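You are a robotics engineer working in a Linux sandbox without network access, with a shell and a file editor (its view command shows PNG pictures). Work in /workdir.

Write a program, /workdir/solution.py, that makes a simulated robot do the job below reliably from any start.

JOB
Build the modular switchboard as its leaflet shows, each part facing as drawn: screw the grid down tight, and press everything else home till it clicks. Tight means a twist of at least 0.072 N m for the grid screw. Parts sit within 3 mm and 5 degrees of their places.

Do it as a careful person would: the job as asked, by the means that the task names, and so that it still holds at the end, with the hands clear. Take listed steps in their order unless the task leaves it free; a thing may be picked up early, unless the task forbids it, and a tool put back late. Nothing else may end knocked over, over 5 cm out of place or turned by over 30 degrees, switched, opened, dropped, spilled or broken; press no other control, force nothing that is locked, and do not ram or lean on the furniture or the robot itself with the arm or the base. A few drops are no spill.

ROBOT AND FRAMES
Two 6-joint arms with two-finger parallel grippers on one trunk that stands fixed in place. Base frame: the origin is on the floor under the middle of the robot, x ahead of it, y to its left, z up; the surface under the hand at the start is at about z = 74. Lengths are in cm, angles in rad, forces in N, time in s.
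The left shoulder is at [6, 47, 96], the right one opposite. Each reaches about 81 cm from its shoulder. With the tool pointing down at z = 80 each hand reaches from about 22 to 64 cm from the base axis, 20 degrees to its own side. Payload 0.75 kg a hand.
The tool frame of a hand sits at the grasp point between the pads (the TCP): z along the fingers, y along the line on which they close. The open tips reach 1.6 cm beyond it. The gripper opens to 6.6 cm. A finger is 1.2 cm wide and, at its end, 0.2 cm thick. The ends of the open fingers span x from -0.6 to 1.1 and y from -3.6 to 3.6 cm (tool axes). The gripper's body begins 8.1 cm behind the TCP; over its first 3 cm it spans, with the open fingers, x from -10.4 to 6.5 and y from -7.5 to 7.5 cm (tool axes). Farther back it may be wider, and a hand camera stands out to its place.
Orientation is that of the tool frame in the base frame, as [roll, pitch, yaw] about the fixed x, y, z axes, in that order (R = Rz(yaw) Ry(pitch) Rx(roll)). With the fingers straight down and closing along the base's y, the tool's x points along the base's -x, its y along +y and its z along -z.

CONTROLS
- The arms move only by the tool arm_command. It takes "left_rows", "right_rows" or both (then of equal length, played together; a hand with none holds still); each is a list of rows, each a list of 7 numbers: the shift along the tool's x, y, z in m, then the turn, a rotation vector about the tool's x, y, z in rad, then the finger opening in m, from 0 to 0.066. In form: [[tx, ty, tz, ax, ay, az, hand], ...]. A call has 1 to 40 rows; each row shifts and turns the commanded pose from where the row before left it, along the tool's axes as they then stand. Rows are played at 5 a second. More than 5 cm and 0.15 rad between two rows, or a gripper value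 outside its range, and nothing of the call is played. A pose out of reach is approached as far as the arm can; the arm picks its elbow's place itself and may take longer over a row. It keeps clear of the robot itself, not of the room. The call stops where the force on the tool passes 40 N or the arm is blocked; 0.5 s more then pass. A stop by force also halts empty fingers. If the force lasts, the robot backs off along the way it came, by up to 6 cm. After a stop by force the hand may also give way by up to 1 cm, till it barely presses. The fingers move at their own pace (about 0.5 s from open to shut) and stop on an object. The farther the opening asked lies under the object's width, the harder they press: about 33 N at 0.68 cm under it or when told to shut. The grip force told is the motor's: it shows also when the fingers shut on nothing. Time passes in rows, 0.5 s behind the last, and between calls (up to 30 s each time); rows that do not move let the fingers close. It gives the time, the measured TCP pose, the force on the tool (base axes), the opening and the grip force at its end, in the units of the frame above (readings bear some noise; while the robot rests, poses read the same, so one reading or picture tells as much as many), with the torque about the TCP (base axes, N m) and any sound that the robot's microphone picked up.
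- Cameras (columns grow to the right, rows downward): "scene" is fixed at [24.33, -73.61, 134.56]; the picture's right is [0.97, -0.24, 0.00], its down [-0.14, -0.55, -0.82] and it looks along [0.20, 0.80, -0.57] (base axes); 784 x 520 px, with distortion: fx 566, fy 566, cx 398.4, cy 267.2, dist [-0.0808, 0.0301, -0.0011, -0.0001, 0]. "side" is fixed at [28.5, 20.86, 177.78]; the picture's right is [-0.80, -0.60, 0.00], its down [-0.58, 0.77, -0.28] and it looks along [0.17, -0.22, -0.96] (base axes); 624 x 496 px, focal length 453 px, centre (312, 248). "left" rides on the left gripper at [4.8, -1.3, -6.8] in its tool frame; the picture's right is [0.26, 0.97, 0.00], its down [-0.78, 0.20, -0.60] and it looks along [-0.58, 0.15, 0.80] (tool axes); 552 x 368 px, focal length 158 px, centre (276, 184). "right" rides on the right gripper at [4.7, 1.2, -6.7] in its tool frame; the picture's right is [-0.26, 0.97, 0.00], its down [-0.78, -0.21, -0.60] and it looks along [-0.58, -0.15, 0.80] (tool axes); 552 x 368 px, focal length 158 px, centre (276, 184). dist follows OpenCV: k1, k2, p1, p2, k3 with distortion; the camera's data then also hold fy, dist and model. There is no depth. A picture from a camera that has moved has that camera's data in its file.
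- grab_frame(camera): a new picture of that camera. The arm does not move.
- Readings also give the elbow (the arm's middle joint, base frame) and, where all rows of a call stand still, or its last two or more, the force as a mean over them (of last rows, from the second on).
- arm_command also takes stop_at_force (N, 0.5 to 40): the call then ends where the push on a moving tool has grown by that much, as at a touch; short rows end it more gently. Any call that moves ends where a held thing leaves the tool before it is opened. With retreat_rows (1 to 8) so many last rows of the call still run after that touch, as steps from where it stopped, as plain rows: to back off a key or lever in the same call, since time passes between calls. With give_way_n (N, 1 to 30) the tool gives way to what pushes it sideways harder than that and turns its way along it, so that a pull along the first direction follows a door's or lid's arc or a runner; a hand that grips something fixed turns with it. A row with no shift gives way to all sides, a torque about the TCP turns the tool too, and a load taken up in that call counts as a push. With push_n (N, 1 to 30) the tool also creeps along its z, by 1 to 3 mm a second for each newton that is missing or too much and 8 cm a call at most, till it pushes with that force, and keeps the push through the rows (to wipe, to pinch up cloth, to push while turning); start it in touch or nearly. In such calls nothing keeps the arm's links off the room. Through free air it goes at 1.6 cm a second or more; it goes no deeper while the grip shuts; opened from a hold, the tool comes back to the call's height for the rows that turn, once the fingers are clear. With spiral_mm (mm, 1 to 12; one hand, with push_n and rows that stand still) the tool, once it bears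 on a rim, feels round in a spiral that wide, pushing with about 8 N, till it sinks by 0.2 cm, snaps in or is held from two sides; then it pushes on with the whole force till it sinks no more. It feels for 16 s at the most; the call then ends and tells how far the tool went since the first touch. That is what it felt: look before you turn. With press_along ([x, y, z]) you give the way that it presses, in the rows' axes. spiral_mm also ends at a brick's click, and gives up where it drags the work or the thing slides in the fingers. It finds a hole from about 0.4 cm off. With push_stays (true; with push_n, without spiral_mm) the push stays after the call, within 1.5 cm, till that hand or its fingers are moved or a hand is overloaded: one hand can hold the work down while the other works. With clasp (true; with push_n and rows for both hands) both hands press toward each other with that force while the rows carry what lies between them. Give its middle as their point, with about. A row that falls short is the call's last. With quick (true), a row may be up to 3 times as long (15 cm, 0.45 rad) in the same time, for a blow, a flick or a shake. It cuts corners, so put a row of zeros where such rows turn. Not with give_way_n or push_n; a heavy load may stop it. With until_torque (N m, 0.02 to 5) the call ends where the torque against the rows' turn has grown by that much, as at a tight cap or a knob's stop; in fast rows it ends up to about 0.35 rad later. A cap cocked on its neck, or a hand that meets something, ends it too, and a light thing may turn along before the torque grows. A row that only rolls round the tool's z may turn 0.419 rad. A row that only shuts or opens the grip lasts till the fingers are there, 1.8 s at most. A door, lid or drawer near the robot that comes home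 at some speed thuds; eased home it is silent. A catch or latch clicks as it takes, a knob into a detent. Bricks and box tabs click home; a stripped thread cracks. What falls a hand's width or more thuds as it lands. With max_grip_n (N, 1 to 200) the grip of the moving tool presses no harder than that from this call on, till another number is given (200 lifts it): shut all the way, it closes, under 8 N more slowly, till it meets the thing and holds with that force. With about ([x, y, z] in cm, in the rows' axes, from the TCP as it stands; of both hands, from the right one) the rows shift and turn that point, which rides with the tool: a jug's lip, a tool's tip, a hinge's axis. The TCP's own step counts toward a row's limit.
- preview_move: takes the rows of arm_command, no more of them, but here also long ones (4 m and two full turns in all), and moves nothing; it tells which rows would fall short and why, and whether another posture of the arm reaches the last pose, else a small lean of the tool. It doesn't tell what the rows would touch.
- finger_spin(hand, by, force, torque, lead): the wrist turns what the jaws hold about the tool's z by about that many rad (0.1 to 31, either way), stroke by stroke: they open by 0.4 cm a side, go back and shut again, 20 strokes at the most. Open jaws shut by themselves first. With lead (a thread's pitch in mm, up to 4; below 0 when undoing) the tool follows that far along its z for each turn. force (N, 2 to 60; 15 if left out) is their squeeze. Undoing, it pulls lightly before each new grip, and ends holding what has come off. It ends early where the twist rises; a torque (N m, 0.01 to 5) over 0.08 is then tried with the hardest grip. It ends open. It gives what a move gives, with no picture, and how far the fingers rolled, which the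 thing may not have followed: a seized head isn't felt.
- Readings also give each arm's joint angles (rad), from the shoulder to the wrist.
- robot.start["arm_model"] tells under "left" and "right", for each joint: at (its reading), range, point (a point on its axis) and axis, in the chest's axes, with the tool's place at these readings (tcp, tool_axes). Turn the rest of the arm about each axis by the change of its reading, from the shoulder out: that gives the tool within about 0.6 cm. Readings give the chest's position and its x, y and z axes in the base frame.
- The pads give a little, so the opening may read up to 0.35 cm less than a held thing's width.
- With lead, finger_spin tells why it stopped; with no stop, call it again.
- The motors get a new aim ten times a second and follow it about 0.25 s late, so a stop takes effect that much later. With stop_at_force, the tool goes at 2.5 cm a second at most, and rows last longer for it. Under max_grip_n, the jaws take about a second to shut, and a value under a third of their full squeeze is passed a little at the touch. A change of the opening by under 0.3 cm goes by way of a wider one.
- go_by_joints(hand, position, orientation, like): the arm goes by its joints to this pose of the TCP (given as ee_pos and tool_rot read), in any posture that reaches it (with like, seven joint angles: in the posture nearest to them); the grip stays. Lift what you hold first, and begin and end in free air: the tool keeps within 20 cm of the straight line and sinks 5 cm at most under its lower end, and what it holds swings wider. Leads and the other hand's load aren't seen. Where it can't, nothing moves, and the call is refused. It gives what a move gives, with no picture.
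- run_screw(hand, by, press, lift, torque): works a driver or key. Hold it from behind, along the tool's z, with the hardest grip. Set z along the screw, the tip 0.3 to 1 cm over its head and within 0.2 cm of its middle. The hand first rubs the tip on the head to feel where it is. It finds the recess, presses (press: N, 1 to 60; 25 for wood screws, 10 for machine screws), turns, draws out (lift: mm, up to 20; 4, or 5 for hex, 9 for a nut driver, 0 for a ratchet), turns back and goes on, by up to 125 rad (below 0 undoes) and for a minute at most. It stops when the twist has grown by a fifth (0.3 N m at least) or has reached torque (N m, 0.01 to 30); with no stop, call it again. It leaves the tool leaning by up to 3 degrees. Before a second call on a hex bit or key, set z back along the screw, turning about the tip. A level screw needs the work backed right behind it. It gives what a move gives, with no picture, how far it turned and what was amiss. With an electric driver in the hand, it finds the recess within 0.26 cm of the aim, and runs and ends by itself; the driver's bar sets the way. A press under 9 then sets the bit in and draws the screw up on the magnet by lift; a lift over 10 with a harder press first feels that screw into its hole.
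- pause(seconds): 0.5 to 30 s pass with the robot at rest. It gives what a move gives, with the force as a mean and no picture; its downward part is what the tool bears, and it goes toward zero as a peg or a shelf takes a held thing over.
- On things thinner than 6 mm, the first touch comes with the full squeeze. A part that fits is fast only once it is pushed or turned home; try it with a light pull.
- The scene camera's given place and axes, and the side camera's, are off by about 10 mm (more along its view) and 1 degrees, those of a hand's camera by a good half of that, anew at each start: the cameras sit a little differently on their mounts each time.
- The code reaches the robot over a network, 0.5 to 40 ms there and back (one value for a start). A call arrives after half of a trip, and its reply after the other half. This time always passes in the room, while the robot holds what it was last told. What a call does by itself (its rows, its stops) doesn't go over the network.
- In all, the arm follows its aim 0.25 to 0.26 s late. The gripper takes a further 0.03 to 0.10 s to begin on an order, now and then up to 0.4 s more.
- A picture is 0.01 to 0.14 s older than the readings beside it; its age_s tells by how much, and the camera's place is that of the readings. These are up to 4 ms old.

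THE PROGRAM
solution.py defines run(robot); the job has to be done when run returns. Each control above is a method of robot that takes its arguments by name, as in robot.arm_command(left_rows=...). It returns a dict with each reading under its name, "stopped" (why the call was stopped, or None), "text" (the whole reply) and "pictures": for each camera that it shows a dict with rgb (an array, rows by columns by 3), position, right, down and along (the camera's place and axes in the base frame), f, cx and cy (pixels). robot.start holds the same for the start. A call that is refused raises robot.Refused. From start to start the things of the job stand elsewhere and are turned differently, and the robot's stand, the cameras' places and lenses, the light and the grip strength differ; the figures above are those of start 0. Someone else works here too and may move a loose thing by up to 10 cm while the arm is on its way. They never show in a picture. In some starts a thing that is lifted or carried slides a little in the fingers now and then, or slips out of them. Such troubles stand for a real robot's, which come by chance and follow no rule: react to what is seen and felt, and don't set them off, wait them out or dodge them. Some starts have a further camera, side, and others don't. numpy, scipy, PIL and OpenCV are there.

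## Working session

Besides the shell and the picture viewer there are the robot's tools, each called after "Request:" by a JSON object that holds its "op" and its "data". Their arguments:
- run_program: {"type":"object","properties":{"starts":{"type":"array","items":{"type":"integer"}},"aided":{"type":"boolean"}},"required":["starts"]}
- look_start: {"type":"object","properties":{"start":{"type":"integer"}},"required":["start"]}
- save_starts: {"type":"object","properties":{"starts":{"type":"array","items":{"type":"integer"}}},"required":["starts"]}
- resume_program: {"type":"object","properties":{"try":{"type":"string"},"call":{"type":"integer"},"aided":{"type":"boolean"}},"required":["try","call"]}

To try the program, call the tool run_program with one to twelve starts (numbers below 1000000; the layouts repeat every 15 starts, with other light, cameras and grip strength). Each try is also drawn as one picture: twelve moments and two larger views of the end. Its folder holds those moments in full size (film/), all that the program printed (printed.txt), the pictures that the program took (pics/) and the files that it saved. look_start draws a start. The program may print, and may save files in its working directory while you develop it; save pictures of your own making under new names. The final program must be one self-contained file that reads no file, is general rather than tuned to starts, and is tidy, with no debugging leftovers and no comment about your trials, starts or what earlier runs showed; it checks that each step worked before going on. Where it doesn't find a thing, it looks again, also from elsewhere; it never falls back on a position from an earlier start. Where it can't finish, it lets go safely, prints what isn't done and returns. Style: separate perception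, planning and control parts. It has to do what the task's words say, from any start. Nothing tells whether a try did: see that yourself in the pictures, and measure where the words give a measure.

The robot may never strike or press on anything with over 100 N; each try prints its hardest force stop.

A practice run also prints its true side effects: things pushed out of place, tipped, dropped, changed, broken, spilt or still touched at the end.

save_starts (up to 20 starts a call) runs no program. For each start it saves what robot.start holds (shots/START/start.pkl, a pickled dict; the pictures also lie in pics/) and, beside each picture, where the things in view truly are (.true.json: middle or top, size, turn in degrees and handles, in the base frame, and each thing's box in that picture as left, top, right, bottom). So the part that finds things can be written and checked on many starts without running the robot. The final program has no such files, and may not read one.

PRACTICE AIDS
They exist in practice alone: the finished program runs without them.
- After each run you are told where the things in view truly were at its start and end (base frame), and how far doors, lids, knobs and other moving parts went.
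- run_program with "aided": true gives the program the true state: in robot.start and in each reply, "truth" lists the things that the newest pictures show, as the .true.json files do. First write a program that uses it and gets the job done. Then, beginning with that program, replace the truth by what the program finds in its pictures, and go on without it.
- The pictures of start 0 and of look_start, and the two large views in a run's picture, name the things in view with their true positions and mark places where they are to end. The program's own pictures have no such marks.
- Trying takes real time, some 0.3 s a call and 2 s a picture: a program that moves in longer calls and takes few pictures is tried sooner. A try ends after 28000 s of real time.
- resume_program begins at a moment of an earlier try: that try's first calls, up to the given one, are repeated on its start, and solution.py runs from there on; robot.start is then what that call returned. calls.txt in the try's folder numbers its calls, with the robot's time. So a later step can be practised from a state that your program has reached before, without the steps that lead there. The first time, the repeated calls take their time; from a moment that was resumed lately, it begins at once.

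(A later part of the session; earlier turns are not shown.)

```bash
cd /workdir && wc -l src/*.py && cat src/f_job.py
```

```text
   155 src/a_geometry.py
   408 src/b_models.py
   795 src/c_perception.py
   450 src/d_planning.py
   181 src/e_control.py
  1067 src/f_job.py
  3056 total
TIGHT = 2 * 0.072  # in N m: twice the twist that the job asks for, as the arm's own friction blurs the reading
THREAD = 43  # how far a screw may have to turn till its head bears on the grid
SLACK = 0.9  # how far a screw is turned back so that the grid can still be shifted under it
PECKS = ring(0, 0)[:2] + ring(0.1, 0, (0, 120, 240, 60, 180, 300)) + ring(0.2, 0, range(0, 360, 45))  # where to feel for a hole
HARDEST = 28  # in N: no part is pressed any harder
EMPTY = 0.15  # fingers that shut farther than this hold nothing
SCREW_OPENING = 1.4  # any wider, and a finger would meet the box's wall
WIDE_PINCH = 2.6  # the opening over the wall, which takes in a screw that leans


class Workplace:
    """Knows the things on the bench, and moves the hand cameras to find them."""

    LOW_AREAS = [((MAT_X[0], MAT_Y[0]), (MAT_X[1], MAT_Y[1]), 0), ((TABLE_FRONT, -42), (MAT_X[0], 42), TABLE_Z),
                 ((15, -33), (16.5, -28), HOLDER_FLOOR)]
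    RACK_AREAS = [((MAT_X[0], 14), (MAT_X[1], MAT_Y[1]), RACK_TOP)]

    def __init__(self, robot):
        self.sounds = collections.Counter()
        self.dice = np.random.default_rng(0)  # makes a second try differ from the first
        self.arms = [Arm(robot, side, self.heed) for side in ("left", "right")]
        self.arm = None  # the one that is over the bench
        self.box, self.bench, self.fittings = Thing(BOX), Thing(BENCH), Thing(FITTINGS)
        self.seats = leaflet()
        self.loose, self.built = [], []
        self.bearing = shift()  # the work frame as the arm had to take it when it last had a free view of the box
        self.keep_out = []  # the room that the other arm takes up while both are over the bench
        self.snags = []  # the room under fingertips that were held up on their way down to a part
        self.driver_home = None
        self.lost = []  # parts that are gone, in the poses in which they were last known to be

    def heed(self, reply):
        """Takes in the sounds, and the readings of both arms, as the idle one creeps."""
        self.sounds.update((reply.get("heard") or "").replace(",", " ").split())
        for arm in self.arms:
            arm.read(reply)
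        if reply.get("heard") or reply.get("stopped") or 'out of reach' in reply['text']: report(self.arm or arm, '  !')  #dbg

    def missing(self):
        kinds = [seat.kind for seat in self.seats if seat.part is None] + [DRIVER]
        for part in self.loose:
            kinds.remove(part.kind)
        return kinds

    def parts(self, without=None):
        return [part for part in (*self.loose, *self.built) if part is not without]

    def things(self, without=None):
        stand = Thing(STAND, (self.arm or self.arms[0]).calibration.base)
        return [self.box, self.bench, self.fittings, Thing(ROOM), stand, *self.keep_out, *self.snags, *self.parts(without)]

    def scenery(self, without=None):
        """The things that show in a picture of the bench."""
        return [self.box, self.bench, self.fittings, *self.parts(without)]

    def travel(self, goal, avoid=()):
        self.arm.travel(goal, [*self.things(), Thing(CLUTTER), *avoid])

    def use(self, arm):
        """Makes this arm the working one; the other goes out of its way."""
        if self.arm not in (None, arm):
            self.travel(self.arm.rest)
        self.arm = arm
        return arm

    def look(self, learn=False):
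        """A picture whose camera is placed by the box and the bench, as far as it shows them."""
        picture, calibration = self.arm.picture(), self.arm.calibration
        fit = hunt_camera(picture, calibration.doubt(picture.joints), [self.box, self.bench], self.parts())
        say('look', self.arm.side, fit.score, fit.found, fit.sought, dd(difference(fit.pose, picture.camera)))  #dbg
        if fit.found > 40 and fit.share > 0.6:
            picture.camera = fit.pose
            if learn and fit.share > 0.75:
                calibration.learn_view(picture.joints, fit.pose, fit.information)
        return picture

    def calibrate(self, arm):
        """Learns how the camera sits on the hand, where the box stands, and how the joints' readings err."""
        calibration = self.use(arm).calibration = Calibration(arm.linkage, arm.calibration.given_mount)
        outward = np.sign(arm.linkage.shoulder[1])
        for y, pitch in ((38, 0.9), (30, 1.0), (44, 0.8)):
            arm.go(calibration.base @ shift(35, outward * y, 112) @ turn(-pitch * Y) @ FINGERS_DOWN)
            pictures = []
            for opening in (0.8, 3.5, WIDEST):
                arm.grip(opening, 4)
                pictures.append(arm.picture())
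            fit = find_mount(pictures)
            say('mount', fit.found, fit.sought, dd(difference(fit.pose, calibration.given_mount)))  #dbg
            if fit.share > 0.8:
                break
        else:
            raise Failure("the camera does not show its fingers")
        calibration.learn_mount(fit.pose, fit.information)
        for x, y in [(38, 6), (35, -4), (40, 16), (33, 6)] + self.dice.uniform(-1.5, 1.5, (4, 2)):
            arm.go(within_reach(arm, calibration.base @ shift(x, y, 99) @ turn(-outward * 0.3 * X) @ FINGERS_DOWN))
            picture = arm.picture()
            fit = find_box(picture)
            say('box', fit.found, fit.sought)  #dbg
            if fit.found > 120 and fit.share > 0.8:
                break
        else:
            raise Failure("the wall box is not to be seen")
        calibration.learn_view(picture.joints, fit.pose, fit.information)
        pictures = [picture]
        for x, y, distance, step in ((0, 0, 24, 0.7), (0, 0, 22, 0.9), (0, 0, 20, 1.2), (0, 0, 18, 1.5), (0, 0, 17, 2),
                                     (-4, 10, 20, 2), (0, 0, 16, 2), (-5, 18, 20, 2), (0, 0, 16, 2), (0, 0, 16, 2)):
            tools = viewpoints(arm, [x, outward * y, BOX_TOP], distance, [*self.things(), Thing(CLUTTER)])[::3]
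            joints = calibration.joints(tools)
            near = length(joints - arm.q) < step
            if near.any():
                self.travel(tools[near][np.argmax([np.linalg.det(calibration.doubt(q)) for q in joints[near]])])
                pictures.append(self.look(learn=True))
        if calibration.revise(pictures, [self.box, self.bench]) < 0.83:
            raise Failure("the views of the wall box do not agree")
        return pictures[4:]

    def view(self, target, distance, learn=False, sides=(), across=None, avoid=()):
        """Takes a picture of the target, if either arm can: from above, or slanted by one of the given sides.

        Where a line across is given, the picture's long side follows it.
        """
        for farther, arm in itertools.product((0, 1.5, 3, 5), sorted(self.arms, key=lambda arm: arm is not self.arm)):
            tools = viewpoints(arm, target, distance + farther, [*self.things(), Thing(CLUTTER), *avoid])
            if len(tools):
                cameras = tools @ arm.calibration.mount
                slants = unit(cameras[:, :3, 3] - target) * [1, 1, 0]
                askew = 2 * np.min([length(slants - side) for side in sides], 0) if sides else length(tools[:, :2, 2])
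                if across is not None:
                    askew += 2 * length(np.cross(cameras[:, :3, 0], across))
                self.use(arm)
                self.travel(tools[np.argmin(length(arm.calibration.joints(tools) - arm.q) + 4 * askew)], avoid)
                return [self.look(learn)]
        return []

    def survey(self):
        """Calibrates both arms and finds the parts."""
        for arm in self.arms:
            arm.go(shift(z=4) @ arm.tool)
            arm.go(arm.rest)
        pictures = []
        for arm, ys in zip(self.arms, ((8, 21, 33), (-3, -15, -25, -35))):
            pictures += self.calibrate(arm)
            for row, y in enumerate(ys):
                for x in ((-10, 2, 14) if y < -10 else (-8, 12))[::(-1) ** row]:
                    pictures += self.view([x, y, 2], 19, learn=True)
        mark, driver = recognise(pictures, Part(DRIVER, DRIVER_RESTING), [self.box])
        if mark > LIKELY + 0.1 and DRIVER in self.missing():
            self.adopt(driver)
        self.discover(pictures)
        for x, y in ((13, -10), (12, -34), (2, -19), (-9, -13), (-9, -31), (3, -37), (14, -21), (-12, -2), (11, 27), (-4, 27)):
            if any(kind.plate == (y > 0) for kind in self.missing()):
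                pictures += self.view([x, y, 2], 22 if y > 0 else 15)
                self.discover(pictures, np.array([x, y]))

    def spot(self, pictures, kinds, around):
        """The parts of these kinds that the pictures show on level ground, anywhere or within 14 cm of a point."""
        found = []
        for big in (True, False):
            areas = self.LOW_AREAS[:1] + self.RACK_AREAS if big else self.LOW_AREAS
            if around is not None:
                areas = [(np.maximum(low, around[:2] - 14), np.minimum(high, around[:2] + 14), z) for low, high, z in areas]
            areas = [area for area in areas if np.less(area[0], area[1]).all()]
            wanted = [kind for kind in kinds if (kind.shape.radius > 8) == big]
            found += find_parts(pictures, wanted, areas, self.scenery() + found)
        return found

    def adopt(self, part):
        say('found', part.kind.name, pp(part.pose), getattr(part, 'mark', ''), part.evidence)  #dbg
        self.loose.append(part)
        if part.kind is DRIVER and self.driver_home is None:
            self.driver_home = part.pose

    def discover(self, pictures, around=None):
        """Adds the missing parts that stand plainly on the bench."""
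        for part in self.spot(pictures, self.missing(), around):
            self.adopt(part)

    def identify(self, lead):
        """Looks closely, from three sides, where a part seems to be. Gives it as it lies there, or None."""
        distance, things = 12.5 + 0.4 * length(lead.shape.high - lead.shape.low), self.scenery()
        sides = ring(0.55, 0, self.dice.uniform(0, 120) + np.array([0, 120, 240]))
        pictures = sum((self.view(lead.middle, distance, sides=[side], avoid=[lead]) for side in sides), [])
        marked = [recognise(pictures, lead, things), match_screw(pictures, lead.middle, things) if lead.kind is SCREW
                  else find_fallen(pictures, lead.kind, lead.middle, 2.5, things)]
        say('identify', lead.kind.name, pp(lead.pose), [(round(m, 2), p and pp(p.pose)) for m, p in marked])  #dbg
        keep('id', lead, pictures, self)  #dbg
        mark, part = max(marked, key=lambda entry: entry[0] + 0.05 * (entry is marked[0]))
        if mark < SURE + (0.08 if lead.kind is SCREW else -0.05):
            return None
        rivals = {seat.kind for seat in self.seats if np.allclose(seat.kind.shape.high[:2], part.shape.high[:2])}
        return part if all(examine(pictures, kind, part.pose, things)[0] < mark + 0.06 for kind in rivals - {part.kind}) else None

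    def leads(self, pictures, part, around):
        """Poses near a point in which the pictures may show the lost part."""
        things = self.scenery()
        yield from self.spot(pictures, [part.kind], around)
        marked = [recognise(pictures, part, things)] if length(part.middle - around) < 10 else []
        if part.kind is SCREW:
            marked += [(mark - 0.3, screw) for mark, screw in find_screws(pictures, around, 10, things)[:2]]
        else:
            marked.append(find_fallen(pictures, part.kind, around, 10, things))
        yield from (seen for mark, seen in marked if mark > LIKELY)

    def search(self, part, views=None):
        """Looks over the bench for a lost part, outwards from where it was. Tells whether it is found."""
        pictures, mirages, big = [], [np.full(3, np.inf)], part.shape.radius > 8
        heap = Thing(CLUTTER, shift(z=6)) if big else Thing(Shape(solids=block(BOX_X, BOX_Y, 0, BOX_TOP + 2.5)))
        for (target, distance), side in zip(search_pattern(part.middle)[:views], itertools.cycle(ring(0.5, 0, (0, 120, 240)))):
            if part.kind not in self.missing():
                break
            self.arm.opening = WIDEST
            for picture in self.view(target, distance + 9 * big, sides=[side], avoid=[heap]):
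                self.review(picture)
                pictures.append(picture)
            nearest = sorted(pictures, key=lambda picture: length(picture.eye - target))[:5]
            for lead in self.leads(nearest, part, target) if len(pictures) > 2 else ():
                if length(mirages[-12:] - lead.middle).min() > 0.7:
                    mirages.append(lead.middle)
                    if found := self.identify(lead):
                        self.adopt(found)
                        return True
        return False

    def lose(self, part):
        say('lost', part.kind.name, pp(part.pose))  #dbg
        self.loose.remove(part)
        self.lost.append(part)

    def supply(self, kind):
        """The loose parts of this kind. Whatever has gone astray is searched for first, as it may be in the way."""
        for _ in range(4):
            if self.lost:
                self.search(self.lost.pop(0), views=8)
        self.lost.clear()
        if not any(part.kind is kind for part in self.loose) and not self.search(Part(kind, self.arm.tool)):
            raise Failure(f"the {kind.name} is nowhere to be seen")
        return [part for part in self.loose if part.kind is kind]

    def review(self, picture):
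        """Forgets the loose parts that the picture would show plainly if they were still in their places."""
        for part in list(self.loose):
            tops = apply(part.pose, part.shape.corners())
            tops, others = tops[np.argsort(tops[:, 2])[4:]], [self.box, self.fittings, *self.parts(part)]
            plain = picture.shows(tops) & (length(tops - picture.eye) < 20) & ~picture.blocked(tops, others)
            if plain.all() and part.kind is not SCREW and recognise([picture], part, others)[0] < LIKELY:
                self.lose(part)

    def confirm(self, part, picture):
        """Updates a loose part from a close picture."""
        snap('confirm', self, part)  #dbg
        mark, seen = recognise([picture], part, [self.box, *self.parts(part)])
        say('confirm', part.kind.name, mark, *([dd(difference(seen.pose, part.pose)), seen.evidence] if seen else []))  #dbg
        if mark < LIKELY - 0.14 * (part.kind is SCREW):  # glare may blot out half of a screw's head
            self.lose(part)
            raise Failure(f"the {part.kind.name} is not where it was")
        if part.kind in FACING_SIGNS:
            seen.evidence += part.evidence * np.sign(seen.pose[:3, 0] @ part.pose[:3, 0])
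            seen.pose = seen.pose @ turn(np.pi * (seen.evidence < 0) * Z)
        part.pose, part.evidence = seen.pose, abs(seen.evidence)
< truncated lines 268-762 >
...ed > 0.7 * THREAD)
        say('stroke', self.d[:3], angle, bool(arm.stopped), 'w', arm.width, arm.force[2], arm.torque[2], screws_truth(self))  #dbg
        arm.grip(opening)
        self.lift(1.3)
        arm.roll(-angle)
        return met

    def start_thread(self, seat, grasp):
        """Gives a planted screw its first turns and a light pull. One that comes along is the hand's load again."""
        arm, screw = self.arm, seat.part
        if not sum(self.spin(seat, grasp, WIDE_PINCH) for _ in range(2)):
            self.unseat(seat, None)
        self.pinch(seat, grasp, 8)
        for goal in [shift(z=height) @ arm.tool for height in (1.1, 2.2)]:
            arm.settle(goal, learn=False)
            say('pull', dd(difference(arm.tool, goal)), arm.width, arm.force, screws_truth(self))  #dbg
            if arm.width < 2 * EMPTY or arm.tool[2, 3] < goal[2, 3] - 0.3:
                return arm.grip(SCREW_OPENING)
        self.built.remove(screw)
        screw.pose, seat.part, seat.turned = inverse(grasp) @ shift(z=0.8) @ seat.pose, None, 0
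        arm.load, arm.purchase, arm.holds = screw, screw.pose, [screw.pose]
        raise Failure("the screw does not take its thread")

    def run_down(self, seat):
        """Spins the screw in till the fingers shut on nothing just over its seated head, and leaves it slack."""
        arm, start = plan_turning(self.arms, [*seat.pose[:2, 3], GRID_TOP + 0.13])
        grasp, misses = start @ shift(-0.15), 0
        self.use(arm).opening = WIDE_PINCH if seat.turned < 3 * STROKE else SCREW_OPENING
        self.travel(within_reach(arm, shift(z=1.8) @ grasp))
        if seat.turned < 3 * STROKE:
            self.start_thread(seat, shift(z=BOX_TOP - GRID_TOP) @ grasp)
        for extra in range(0, 10, 2):
            while seat.turned < THREAD + extra * STROKE:
                misses = 0 if self.spin(seat, grasp, SCREW_OPENING) else misses + 1
                if misses > 5:
                    self.unseat(seat, None)
            proud = self.pinch(seat, shift(z=0.47) @ grasp) > 2 * EMPTY
            say('proud', arm.width, self.d[:3])  #dbg
            arm.grip(SCREW_OPENING)
            self.lift(1.0)
            if not proud:
                seat.part.pose = seat.pose
                arm.roll(SLACK)
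                self.pinch(seat, start @ turn(SLACK * Z) @ shift(-0.15))
                arm.roll(-SLACK, 0.15)
                say('slack', arm.width, screws_truth(self))  #dbg
                arm.grip(SCREW_OPENING)
                return self.lift(2.5)
        self.unseat(seat, seat.part.pose)

    def fasten(self, seat):
        if seat.kind.plate:
            self.shuffle_in(seat)
        if seat.force:
            self.snap_home(seat)
        if seat.kind is SCREW:
            self.run_down(seat)

    def install(self, seat):
        if seat.part is None:
            self.bring(seat)
        self.fasten(seat)
        seat.done = True

    def feel_down(self, place):
        """Lowers a load that hangs in the fingers in an unknown way till it touches the mat, and leaves it there."""
        arm = self.arm
        tool = place @ inverse(arm.load.pose)
        self.travel(within_reach(arm, shift(z=min(arm.load.shape.radius, 14)) @ tool))
        drop = -arm.tool[2, :3] * (apply(arm.tool, FINGERTIP)[2] - apply(place, arm.load.shape.corners())[:, 2].min() - 0.5)
        arm.play([np.r_[drop / 30, 0, 0, 0]] * 30, stop_at_force=12)
        self.loose.append(self.let_go(place))
        self.lose(self.loose[-1])


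class Driving:
    """One hand turns a screw with the upright screwdriver while the other one's camera guides its tip."""

    HOVER, PRESS = 0.8, -0.7  # the heights over the head at which the tip is aimed

    def __init__(self, workplace, seat):
        self.workplace, self.screw = workplace, seat.part
        self.arm, self.watcher = workplace.arms
        self.head = apply(seat.pose, SCREW.shape.high * Z)
        self.views = []  # the watcher's poses, each with a picture without the screwdriver

    def pose(self, heading, rise):
        return driving_pose(self.arm, self.arm.load.pose, self.head + rise * Z, heading)

    def picture_from(self, view):
        if length(difference(view, self.watcher.tool)) > 0.5:
            self.workplace.travel(view)
        return self.workplace.sight_box(self.screw)[0]

    def post_watcher(self):
        """Holds the screwdriver high over the screw while the watcher finds its places and sees the bare head."""
        workplace, arm = self.workplace, self.arm
        arm.move_joints(arm.calibration.joints(self.pose(0.6 * SWING[0], 11)))
        workplace.arm, workplace.keep_out = self.watcher, driving_room(arm, self.head)
        self.watcher.grip(0.5)
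        views = plan_watching(self.watcher, self.watcher.picture(), self.head, [*workplace.things(), Thing(CLUTTER)])
        self.views = [(view, self.picture_from(view)) for view in views]
        fit = locate([picture for _, picture in self.views], self.screw, spread(0.06, 0.06, 0.1, *[1e-3] * 3), (3, 2))
        self.head = apply(fit.pose, SCREW.shape.high * Z)
        say('head', self.head, fit.found, fit.sought, [np.round(p.eye - self.head) for _, p in self.views])  #dbg

    def aim(self, heading, rise):
        """Brings the tip over the head by sight. Gives the hold with which the arm has to reckon at this heading."""
        arm = self.arm
        for _ in range(8):
            goal = self.pose(heading, rise)
            arm.go(goal, 0.3)
            for _ in range(2):
                arm.settle(goal)
            self.views.reverse()
            sights = [(self.picture_from(view), background, arm.tool @ arm.load.pose) for view, background in self.views]
            expected = arm.tool @ arm.load.pose  #dbg
            seen = locate_driver(sights, 0.8 + 0.75 * rise)
            snap('obs', self.workplace, expected)  #dbg
            if seen is None:
                say('no tip')  #dbg
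                rise = 2 * self.HOVER
                continue
            say('tip', heading, rise, dd(difference(seen, expected)), seen[:3, 3] - self.head, trace_blade.seen[1], self.workplace.fit.found, self.workplace.fit.sought)  #dbg
            arm.load.pose = inverse(arm.tool) @ seen
            if rise == self.HOVER and length(seen[:2, 3] - self.head[:2]) < 0.5 and tilt_of(seen) < 0.03:
                return arm.load.pose
            rise = max(rise / 2, self.HOVER)
        raise Failure("the screwdriver's tip does not come over the screw")

    def swing(self, headings, rise, holds):
        """Swings the hand round the tip. Gives the twist that the arm reads at the end."""
        arm, poses = self.arm, []
        for heading in headings:
            share = (heading - SWING[0]) / (SWING[-1] - SWING[0])
            arm.load.pose = nudged(holds[0], share * difference(holds[-1], holds[0]))
            poses.append(self.pose(heading, rise))
        arm.follow(poses)
        return arm.twist_about(self.head)

    def stroke(self, holds, friction):
        """Sets the tip into the recess and turns in small steps till the screw is tight. Gives the twist at the end."""
        arm, width = self.arm, self.arm.width
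        for _ in range(3):
            arm.settle(self.pose(SWING[0], 0.3))
            if length((arm.tool @ arm.load.pose)[:2, 3] - self.head[:2]) < 0.06:
                break
        arm.go(self.pose(SWING[0], self.PRESS), 0.04)
        twists = [0, 0]
        for heading, free in zip(SWING[1:], friction):
            twists = [*twists[-2:], self.swing([heading], self.PRESS, holds) - free]
            say('  turn', heading, np.array(twists), (arm.tool @ arm.load.pose)[:3, 3] - self.head, arm.width, arm.force[2], screws_truth(self.workplace, True))  #dbg
            if np.mean(twists) > TIGHT or arm.width < width - 0.05:
                break
        slips = arm.width < width - 0.05
        twist = np.mean(twists[1:] if slips else twists)
        self.swing([min(heading + 0.03, SWING[0])], self.PRESS, holds)
        arm.go(shift(z=self.HOVER + 0.4) @ arm.tool, 0.06)
        if slips and twist < TIGHT:
            raise Failure("the screwdriver slips in the fingers")
        self.swing(SWING[SWING >= heading][::-1], self.HOVER, holds)
        return twist

    def tighten(self):
        """Gives the twist that the screw has taken, over what the arm's friction shows in a swing through the air."""
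        self.post_watcher()
        first = self.aim(SWING[0], 3.2)
        friction = [self.swing([heading], self.HOVER, [first]) for heading in SWING[1:]]
        say('friction', np.array(friction))  #dbg
        friction = np.polyval(np.polyfit(SWING[1:], friction, 4), SWING[1:])
        last = self.aim(SWING[-1], self.HOVER)
        self.swing(SWING[::-1], self.HOVER, [first, last])
        drift = None
        for _ in range(10):
            first = self.aim(SWING[0], self.HOVER)
            drift = difference(last, first) if drift is None else drift
            twist = self.stroke([first, nudged(first, drift)], friction)
            if twist > TIGHT:
                return twist
        raise Failure("the screw does not get tight")


class Job(Builder):
    """Goes through the leaflet's steps, and tries again where one of them fails."""

    def __init__(self, robot):
        super().__init__(robot)
        self.progress = 0

    def steps(self):
        """What is to be done, in words and as functions."""
        steps, screws = [("find the parts", self.survey)], [seat for seat in self.seats if seat.kind is SCREW]
        for seat in self.seats:
            steps.append((f"fit the {seat.kind.name}", functools.partial(self.install, seat)))
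            if seat is screws[-1]:
                steps.append(("centre the grid", self.centre_grid))
                steps += [("tighten a grid screw", functools.partial(self.tighten, screw)) for screw in screws]
                steps.append(("put the screwdriver back", self.return_driver))
        return steps

    def take_driver(self, holds):
        """Takes the screwdriver in the best of these holds. Tells whether any of them is possible."""
        driver, = self.supply(DRIVER)
        carry = plan_handling(self.arms[0], driver.pose, holds, self.things(driver))
        if np.isfinite(carry.cost):
            say('PLAN driver', carry.cost, driver.pose[:3, 3], carry.held[:3, 2:].T, carry.arm.calibration.joints(carry.goal @ carry.take))  #dbg
            driver.pose = carry.goal
            self.take(driver, carry)
        return np.isfinite(carry.cost)

    def raise_driver(self):
        """Takes the screwdriver across the fingers, by way of the empty rack where it lies far off, and stands it up."""
        arm = self.use(self.arms[0])
        if not arm.load and not self.take_driver(WORKING_HOLDS):
            if self.take_driver(FAR_HOLDS):
                self.set_down(*plan_laying(arm, [DRIVER_RELAY], self.things()))
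            if not self.take_driver(WORKING_HOLDS):
                raise Failure("the hand cannot take the screwdriver where it lies")
        if arm.linkage.posture > 0:
            self.travel(arm.calibration.tool(arm.station(1.1)))
            arm.move_joints(arm.station(-0.6))
        else:
            arm.go(within_reach(arm, shift(z=4) @ arm.tool), 0.4)

    def level_driver(self):
        """Sends the watching hand away and bends the other one's wrist down again."""
        arm = self.arms[0]
        if self.keep_out or arm.q[4] < 0.2:
            self.use(arm)
            self.keep_out = []
            if arm.q[4] < -0.4:
                self.lift(3)
            arm.move_joints(arm.station(-0.6))
            arm.move_joints(arm.station(1.1))

    def tighten(self, seat):
        self.raise_driver()
        print(f"A grid screw took a twist of {Driving(self, seat).tighten():.2f} N m.")

    def return_driver(self):
        """Lays the screwdriver back into its rest; by way of the empty rack, for another hold, where that is far off."""
        arm = self.arms[0]
        self.level_driver()
        for _ in range(3):
            if arm.load:
                self.check_hold(arm.picture())
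                self.set_down(*plan_laying(arm, [self.driver_home, DRIVER_RELAY], self.things()))
                self.confirm(self.loose[-1], arm.picture())
            driver, = self.supply(DRIVER)
            if length(apply(driver.pose, [0 * Z, HANDLE * Z]) - apply(self.driver_home, [0 * Z, HANDLE * Z])).max() < 2.5:
                return self.sight_grid()
            carry = plan_handling(arm, shift(z=0.35) @ self.driver_home, FAR_HOLDS, self.things(driver))
            if np.isinf(carry.cost) or not (self.take_driver([carry.held]) or self.take_driver(FAR_HOLDS)):
                break
        raise Failure("the screwdriver does not get back into its rest")

    def recover(self):
        """Frees the working hand after a step has failed."""
        for arm in self.arms:
            if arm.opening == 0:
                arm.grip(0 if arm.load else arm.width + 0.6)
            if arm.load and arm.width < EMPTY:
                self.lost.append(Part(arm.load.kind, arm.wake @ arm.load.pose))
                arm.load = None
        self.level_driver()
        arm = self.arm
        if arm and not arm.load:
            self.lift(np.clip(8 - apply(arm.tool, FINGERTIP)[2], 0, 4))
        if arm and arm.load:
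            if arm.load.kind is DRIVER:
                place, fall = plan_laying(arm, [self.driver_home, DRIVER_RELAY], self.things())
            else:
                place, fall = plan_set_down(arm, self.things()), 0
            try:
                self.set_down(place, fall)
            except Failure:
                if not arm.load or arm.width < EMPTY:
                    raise
                self.feel_down(place)

    def persist(self, step, attempts=8):
        for attempt in range(attempts):
            try:
                if attempt:
                    self.recover()
                return step()
            except Failure as failure:
                say('FAILURE', failure)  #dbg
                if attempt == attempts - 1:
                    raise

    def build(self):
        for _, step in self.steps():  #final
        for _, step in self.steps()[self.progress:]:  #dbg
            if not checkpoint(self): self.progress += 1; continue  #dbg
            self.persist(step)
            self.progress += 1

    def withdraw(self):
        """Puts down whatever is still held and takes the hand out of the way."""
        for step in (self.recover, self.recover, lambda: self.travel(self.arm.rest)) if self.arm else ():
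            with contextlib.suppress(Failure):
                step()


def run(robot):
    job = Job(robot)  #final
    job = restored(robot) or Job(robot)  #dbg
    try:
        job.build()
        print("The switchboard is built.")
    except Failure as failure:
        print(f"Stopped because {failure}. Not done: " + ", ".join(name for name, _ in job.steps()[job.progress:]))
    job.withdraw()
```

```bash
cd /workdir && sed -n 268,530p src/f_job.py
```

```text
                return

    @property
    def grid(self):
        return next((part for part in self.built if part.kind is GRID), None)

    @property
    def grid_play(self):
        """How the grid is shifted and turned in the box."""
        return shift(*self.grid.pose[:2, 3]) @ turn(yaw_of(self.grid.pose) * Z) if self.grid else shift()

    def landmarks(self, without):
        parts = [part for part in self.built if part is not without]
        modules = [part for part in parts if part.kind in MODULES]
        if len(modules) == len(MODULES):
            parts = [part for part in parts if part not in modules] + [Thing(FULL_ROWS, self.grid_play)]
        return [self.box, *parts]

    def sight_box(self, without=None):
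        """A picture placed by the box and what is built into it, and the work frame as the arm has to take it."""
        picture, load = self.arm.picture(), self.arm.load
        expected, others = picture.camera, [part for part in self.parts() if part is without or part in self.loose]
        snap('box', self, without)  #dbg
        if load and load.kind is not SCREW:  # a screw cannot be told from the hole behind it
            self.check_hold(picture)
        about_box = lever(picture.eye - BOX_TOP * Z)
        doubt = self.arm.calibration.doubt(picture.joints) + about_box @ spread(0.15, 0.15, 0, 0, 0, 0.01) @ about_box.T
        veiled = load and load.kind.plate
        if veiled:
            picture.camera = inverse(self.bearing) @ expected
            doubt = about_box @ spread(0.12, 0.12, 0.04, 0.001, 0.001, 0.001) @ about_box.T
        fit = place_camera(picture, doubt, self.landmarks(without), others, load)
        self.fit = fit  #dbg
        picture.camera = fit.pose if fit.share > 0.5 else expected
        frame = expected @ inverse(picture.camera)
        self.bearing = self.bearing if veiled else frame
        return picture, frame

    def grid_offset(self, pictures):
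        """How these pictures show the grid to be shifted and turned against the box's rim."""
        slots, screws = Thing(Shape(SLOT_EDGES), shift(z=LEDGE_TOP)), self.parts(self.grid)
        for picture in pictures:
            picture.camera = inverse(self.grid_play) @ picture.camera
            about_box = lever(picture.eye - BOX_TOP * Z)
            doubt = about_box @ spread(0.1, 0.1, 0.1, 0.01, 0.01, 0.01) @ about_box.T
            picture.camera = locate_camera([(picture, [slots])], doubt, (4, 3, 2, 2), screws).pose
        rim = locate(pictures, Thing(RIM), spread(0.1, 0.1, 0.02, 1e-4, 1e-4, 0.01), (4, 3, 2, 2), screws)
        say('grid', dd(difference(inverse(rim.pose), shift())), rim.found, rim.sought, np.diag(rim.information)[:2] ** -0.5)  #dbg
        return difference(inverse(rim.pose), shift()) * [1, 1, 0, 0, 0, 1]

    def sight_grid(self):
        """Finds how the grid lies in the box from two pictures, one across it and one along it. Gives its offset."""
        pictures = [picture for line in (X, Y) for picture in self.view(BOX_TOP * Z, 13, across=line)]
        if not pictures:
            raise Failure("no camera gets over the box")
        offset = self.grid_offset(pictures)
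        self.grid.pose = nudged(shift(z=LEDGE_TOP), offset)
        return offset

    def check_hold(self, picture):
        """Updates how the working hand holds its load."""
        load = self.arm.load
        snap('hold', self)  #dbg
        fit, hold = locate_held(picture, load.shape, self.arm.holds)
        self.hold = fit, difference(fit.pose, load.pose)  #dbg
        if self.arm.width > EMPTY and fit.share > 0.45:
            load.pose, self.arm.holds = fit.pose, [hold]
        elif load.kind is not SCREW or abs(self.arm.width - 0.8) > 0.1:  # glare may blot out a screw that is well held
            say('hold', self.arm.width, fit.found, fit.sought)  #dbg
            raise Failure(f"the {load.kind.name} does not sit in the fingers")


class Builder(Workplace):
    """Takes the parts, puts them into their seats and makes them fast."""

    def place_of(self, seat):
        """The seat's pose; all that the grid bears follows its play."""
        return seat.pose if seat.kind in (GRID, SCREW) else self.grid_play @ seat.pose

    def sight_seat(self, seat):
        """The seat's pose as the working arm has to take it. A screw has to pass the grid's hole first."""
        picture, frame = self.sight_box(seat.part)
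        if seat.kind is not SCREW:
            return frame @ self.place_of(seat)
        self.grid.pose = locate([picture], self.grid, spread(0.1, 0.1, *[1e-3] * 3, 0.01), (3, 2), [self.box]).pose
        return frame @ self.grid_play @ seat.pose

    def lift(self, height):
        self.arm.go(within_reach(self.arm, shift(z=height) @ self.arm.tool), 0.25)

    def back_off(self):
        self.arm.go(within_reach(self.arm, backed_off(self.arm.tool, 2.5)), 0.25)

    def take(self, part, carry):
        """Comes down over the part, looking at it on the way, and closes the fingers on it."""
        arm, planned, goal = self.use(carry.arm), part.pose, part.pose @ carry.take
        arm.opening = min(carry.opening + FINGER_GAP, WIDEST)
        self.travel(within_reach(arm, backed_off(goal, max(2.4, 5 - apply(goal, PAD)[2]))))
        arm.opening = carry.opening
        for rise in (1.6, 0):
            picture = arm.picture()
            self.confirm(part, picture)
            self.review(picture)
            if part.kind.symmetry == ROUND:
                part.pose = part.pose @ turn(yaw_of(inverse(part.pose) @ planned) * Z)
            change = difference(part.pose, planned)
            if self.lost or length(change[:3]) > 1 or length(change[3:]) > 0.3:
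                raise Failure(f"the {part.kind.name} or a part beside it lies otherwise than it seemed")
            goal = within_reach(arm, backed_off(part.pose @ carry.take, rise)) if rise else part.pose @ carry.take
            arm.go(goal, 0.2)
            arm.insist(goal)
        say('at', dd(difference(arm.tool, goal)), arm.force)  #dbg
        if length(difference(arm.tool, goal)[:3]) > 0.4:
            tips = apply(arm.tool, FINGERTIP + np.outer([-1, 1], Y) * (arm.width / 2 + 0.2))
            self.snags += [Thing(SNAG, shift(*tip)) for tip in tips]
            self.lose(part)
            raise Failure(f"something keeps the hand from the {part.kind.name}")
        arm.grip(0, 5, max_grip_n=200)
        if not 0.88 * carry.width - 0.35 < arm.width < max(carry.opening - FINGER_GAP, carry.width) + 0.25:
            say('width', arm.width)  #dbg
            arm.grip(carry.opening)
            self.back_off()
            raise Failure(f"the fingers missed the {part.kind.name}")
        self.loose.remove(part)
        self.snags.clear()
        slip = apply(inverse(arm.tool) @ goal, PAD) - PAD
        arm.load, arm.purchase, part.pose = part, carry.held, shift(slip[0], 0, slip[2]) @ carry.held
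        self.lift(1.6)
        unturned = difference(inverse(carry.take), carry.held)
        arm.holds = [nudged(part.pose, share * unturned) for share in np.linspace(0, 1, int(length(unturned[3:]) / 0.12) + 1)]
        self.check_hold(arm.picture())
        say('held', self.hold[0].found, self.hold[0].sought, dd(self.hold[1]), 'w', arm.width)  #dbg

    def let_go(self, pose):
        """Opens the fingers round the load, which then has this pose, and draws them off upwards."""
        arm, part = self.arm, self.arm.load
        for gap in (1.1, 0.8, 0.6, 0.45):
            if clearance(hand_points(arm.width + gap, arm.calibration.mount), shift(z=0.3) @ arm.tool, self.things()) > 0.05:
                break
        arm.grip(arm.width + gap, 4)
        arm.load, part.pose = None, pose
        self.back_off()
        return part

    def set_down(self, place, fall=0.0):
        """Stands the load on the mat, or lets it fall the last little way."""
        arm = self.arm
        self.travel(within_reach(arm, shift(z=fall + 1) @ place @ inverse(arm.load.pose)))
        self.check_hold(arm.picture())
        for rise in (0.3, -0.1):
            goal = within_reach(arm, shift(z=fall + rise) @ place @ inverse(arm.load.pose), PAD)
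            arm.go(goal, 0.1)
            arm.settle(goal, learn=rise > 0)
        say('set down', dd(difference(arm.tool @ arm.load.pose, place)), arm.force)  #dbg
        self.loose.append(self.let_go(place))

    def align(self, seat, twist, rise, tolerance, tries):
        """Brings the load over its seat by sight, turned or shifted by the twist. Gives that pose as the arm has to take it."""
        arm, radius = self.arm, length(seat.kind.shape.high[:2])
        for left in reversed(range(tries)):
            target = self.sight_seat(seat) @ twist
            if seat.kind.symmetry == ROUND:
                arm.load.pose = arm.load.pose @ turn(yaw_of(inverse(arm.tool @ arm.load.pose) @ target) * Z)
            tool = shift(z=rise) @ target @ inverse(arm.load.pose)
            if np.isinf(strain(arm, tool)):
                tool = within_reach(arm, tool, arm.load.pose[:3, 3])
            goal = tool @ arm.load.pose
            room = clearance(hand_points(arm.width, arm.calibration.mount), shift(z=seat.release - rise) @ tool, self.things())
            leans = np.isinf(strain(arm, tool, 0.4)) or tilt_of(goal) * radius > 0.3 + rise - seat.entry
            if leans or room < -0.6 or arm.slide > 0.42:
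                say('turned', room, arm.slide, pp(tool @ FINGERS_DOWN), pp(goal))  #dbg
                raise Failure(f"the {seat.kind.name} has shifted in the fingers")

            def miss():
                step = difference(arm.tool @ arm.load.pose, goal)
                return max(abs(step[:2]).max() + 0.7 * radius * abs(step[5]), abs(step[2]) / 4, length(step[3:5]) * min(radius, 2))

            say('align', rise, miss(), dd(difference(arm.tool @ arm.load.pose, goal)), 'box', self.fit.found, self.fit.sought, pp(target), 'hold', self.hold[0].found, self.hold[0].sought, dd(self.hold[1]), arm.slide)  #dbg
            if miss() < tolerance:
                break
            for _ in range(4):
                arm.settle(tool)
                if miss() < 0.8 * tolerance:
                    break
        return target

    def lower(self, target, rise, pace):
        """Lowers the load to this height over the target. Gives the height that it has got to."""
        arm = self.arm
        arm.go(shift(z=rise) @ target @ inverse(arm.load.pose), pace)
        say('lower', rise, dd(difference(arm.tool @ arm.load.pose, target)), arm.force)  #dbg
        return self.height_over(target)

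    def height_over(self, target):
        return (self.arm.tool @ self.arm.load.pose)[2, 3] - target[2, 3]

    def sight_tip(self, tool):
        """Looks at the held screw against the mat, near this tool pose, and so finds which way it leans in the fingers."""
        arm, screw = self.arm, self.arm.load
        self.travel(plan_backdrop(arm, tool, self.things()))
        picture = arm.picture()
        self.check_hold(picture)
        tip = locate_tip(picture, Thing(screw.shape, picture.tool @ screw.pose))
        if tip is None: say('no tip', locate_tip.mark)  #dbg
        if tip is not None:
            tip, head = apply(inverse(picture.tool), tip), apply(screw.pose, SCREW.shape.high * Z) * [1, 0, 1]
            say('tip', locate_tip.mark, tip - screw.pose[:3, 3], tip - arm.purchase[:3, 3], arm.tool[:3, 3] - tool[:3, 3])  #dbg
            screw.pose = nudged(screw.pose, np.r_[tip - screw.pose[:3, 3], np.cross(screw.pose[:3, 2], unit(head - tip))])

    def dab(self, target, heights):
        """Aims the load at one height after the other till it lags behind. Gives the height that it has got to."""
        arm = self.arm
        for height in heights:
            arm.settle(shift(z=height) @ target @ inverse(arm.load.pose), learn=False)
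            say('dab', height, dd(difference(arm.tool @ arm.load.pose, target)))  #dbg
            if self.height_over(target) > height + 0.24:
                break
        return self.height_over(target)

    def gauge(self, seat, target):
        """Touches the grid beside its hole with the screw, which tells how far from the camera the tip is."""
        arm = self.arm
        self.dab(shift(0.8) @ target, seat.entry + np.r_[0.7, np.arange(0.3, -0.8, -0.15)])
        excess = self.height_over(self.sight_seat(seat)) - seat.entry
        ray = arm.load.pose[:3, 3] - arm.calibration.mount[:3, 3]
        arm.load.pose = shift(*-excess * ray / (arm.tool[2, :3] @ ray)) @ arm.load.pose
        say('gauge', excess)  #dbg
        arm.settle(shift(z=0.35) @ arm.tool, learn=False)

    def peck(self, target, rim, hover, spots):
        """Tries a screw's tip at spots round the target. Tells whether it has sunk into a hole with a rim this high."""
        arm = self.arm
        for spot in spots:
            above = shift(*spot + (rim + hover) * Z) @ target
            for _ in range(5):
                if length(difference(arm.tool @ arm.load.pose, above)[:3] * [1, 1, 0.3]) > 0.05:
                    arm.settle(above @ inverse(arm.load.pose))
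            say('above', spot[:2] + np.zeros(2), dd(difference(arm.tool @ arm.load.pose, above)))  #dbg
            if self.dab(shift(*spot) @ target, rim - np.array([0.05, 0.22, 0.36])) < rim - 0.18:
                return True
        return False

    def plant(self, seat, goal):
        """Feels a screw through the grid's hole and into the mouth of the box's thread."""
        arm, ledge = self.arm, LEDGE_TOP - SCREW_FOOT
        for spots in (PECKS[:5], PECKS[:8], PECKS, PECKS, PECKS):
            clear = within_reach(arm, shift(z=seat.entry + 2) @ goal @ inverse(arm.purchase))
            self.sight_tip(clear)
            self.travel(clear)
            self.gauge(seat, self.align(seat, shift(), seat.entry + 0.9, 0.15, 2))
            target = self.align(seat, shift(), seat.entry + 0.3, 0.1, 2)
            if self.peck(target, seat.entry, 0.2, spots) and self.peck(inverse(self.grid_play) @ target, ledge, 0.15, PECKS[:8]):
                return
            self.lift(1.2)
        raise Failure("the screw does not go into its hole")

    def enter(self, seat, target):
        """Lowers the load, gently at first, past the rim of its seat. Tells whether it has gone in."""
        arm, depth = self.arm, min(0.7, seat.entry - seat.release + 0.05)
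        if self.lower(target, seat.entry - 0.33, 0.06) > seat.entry - 0.11:
            return False
        if seat.kind in (COVER, KNOB):
            return True
```

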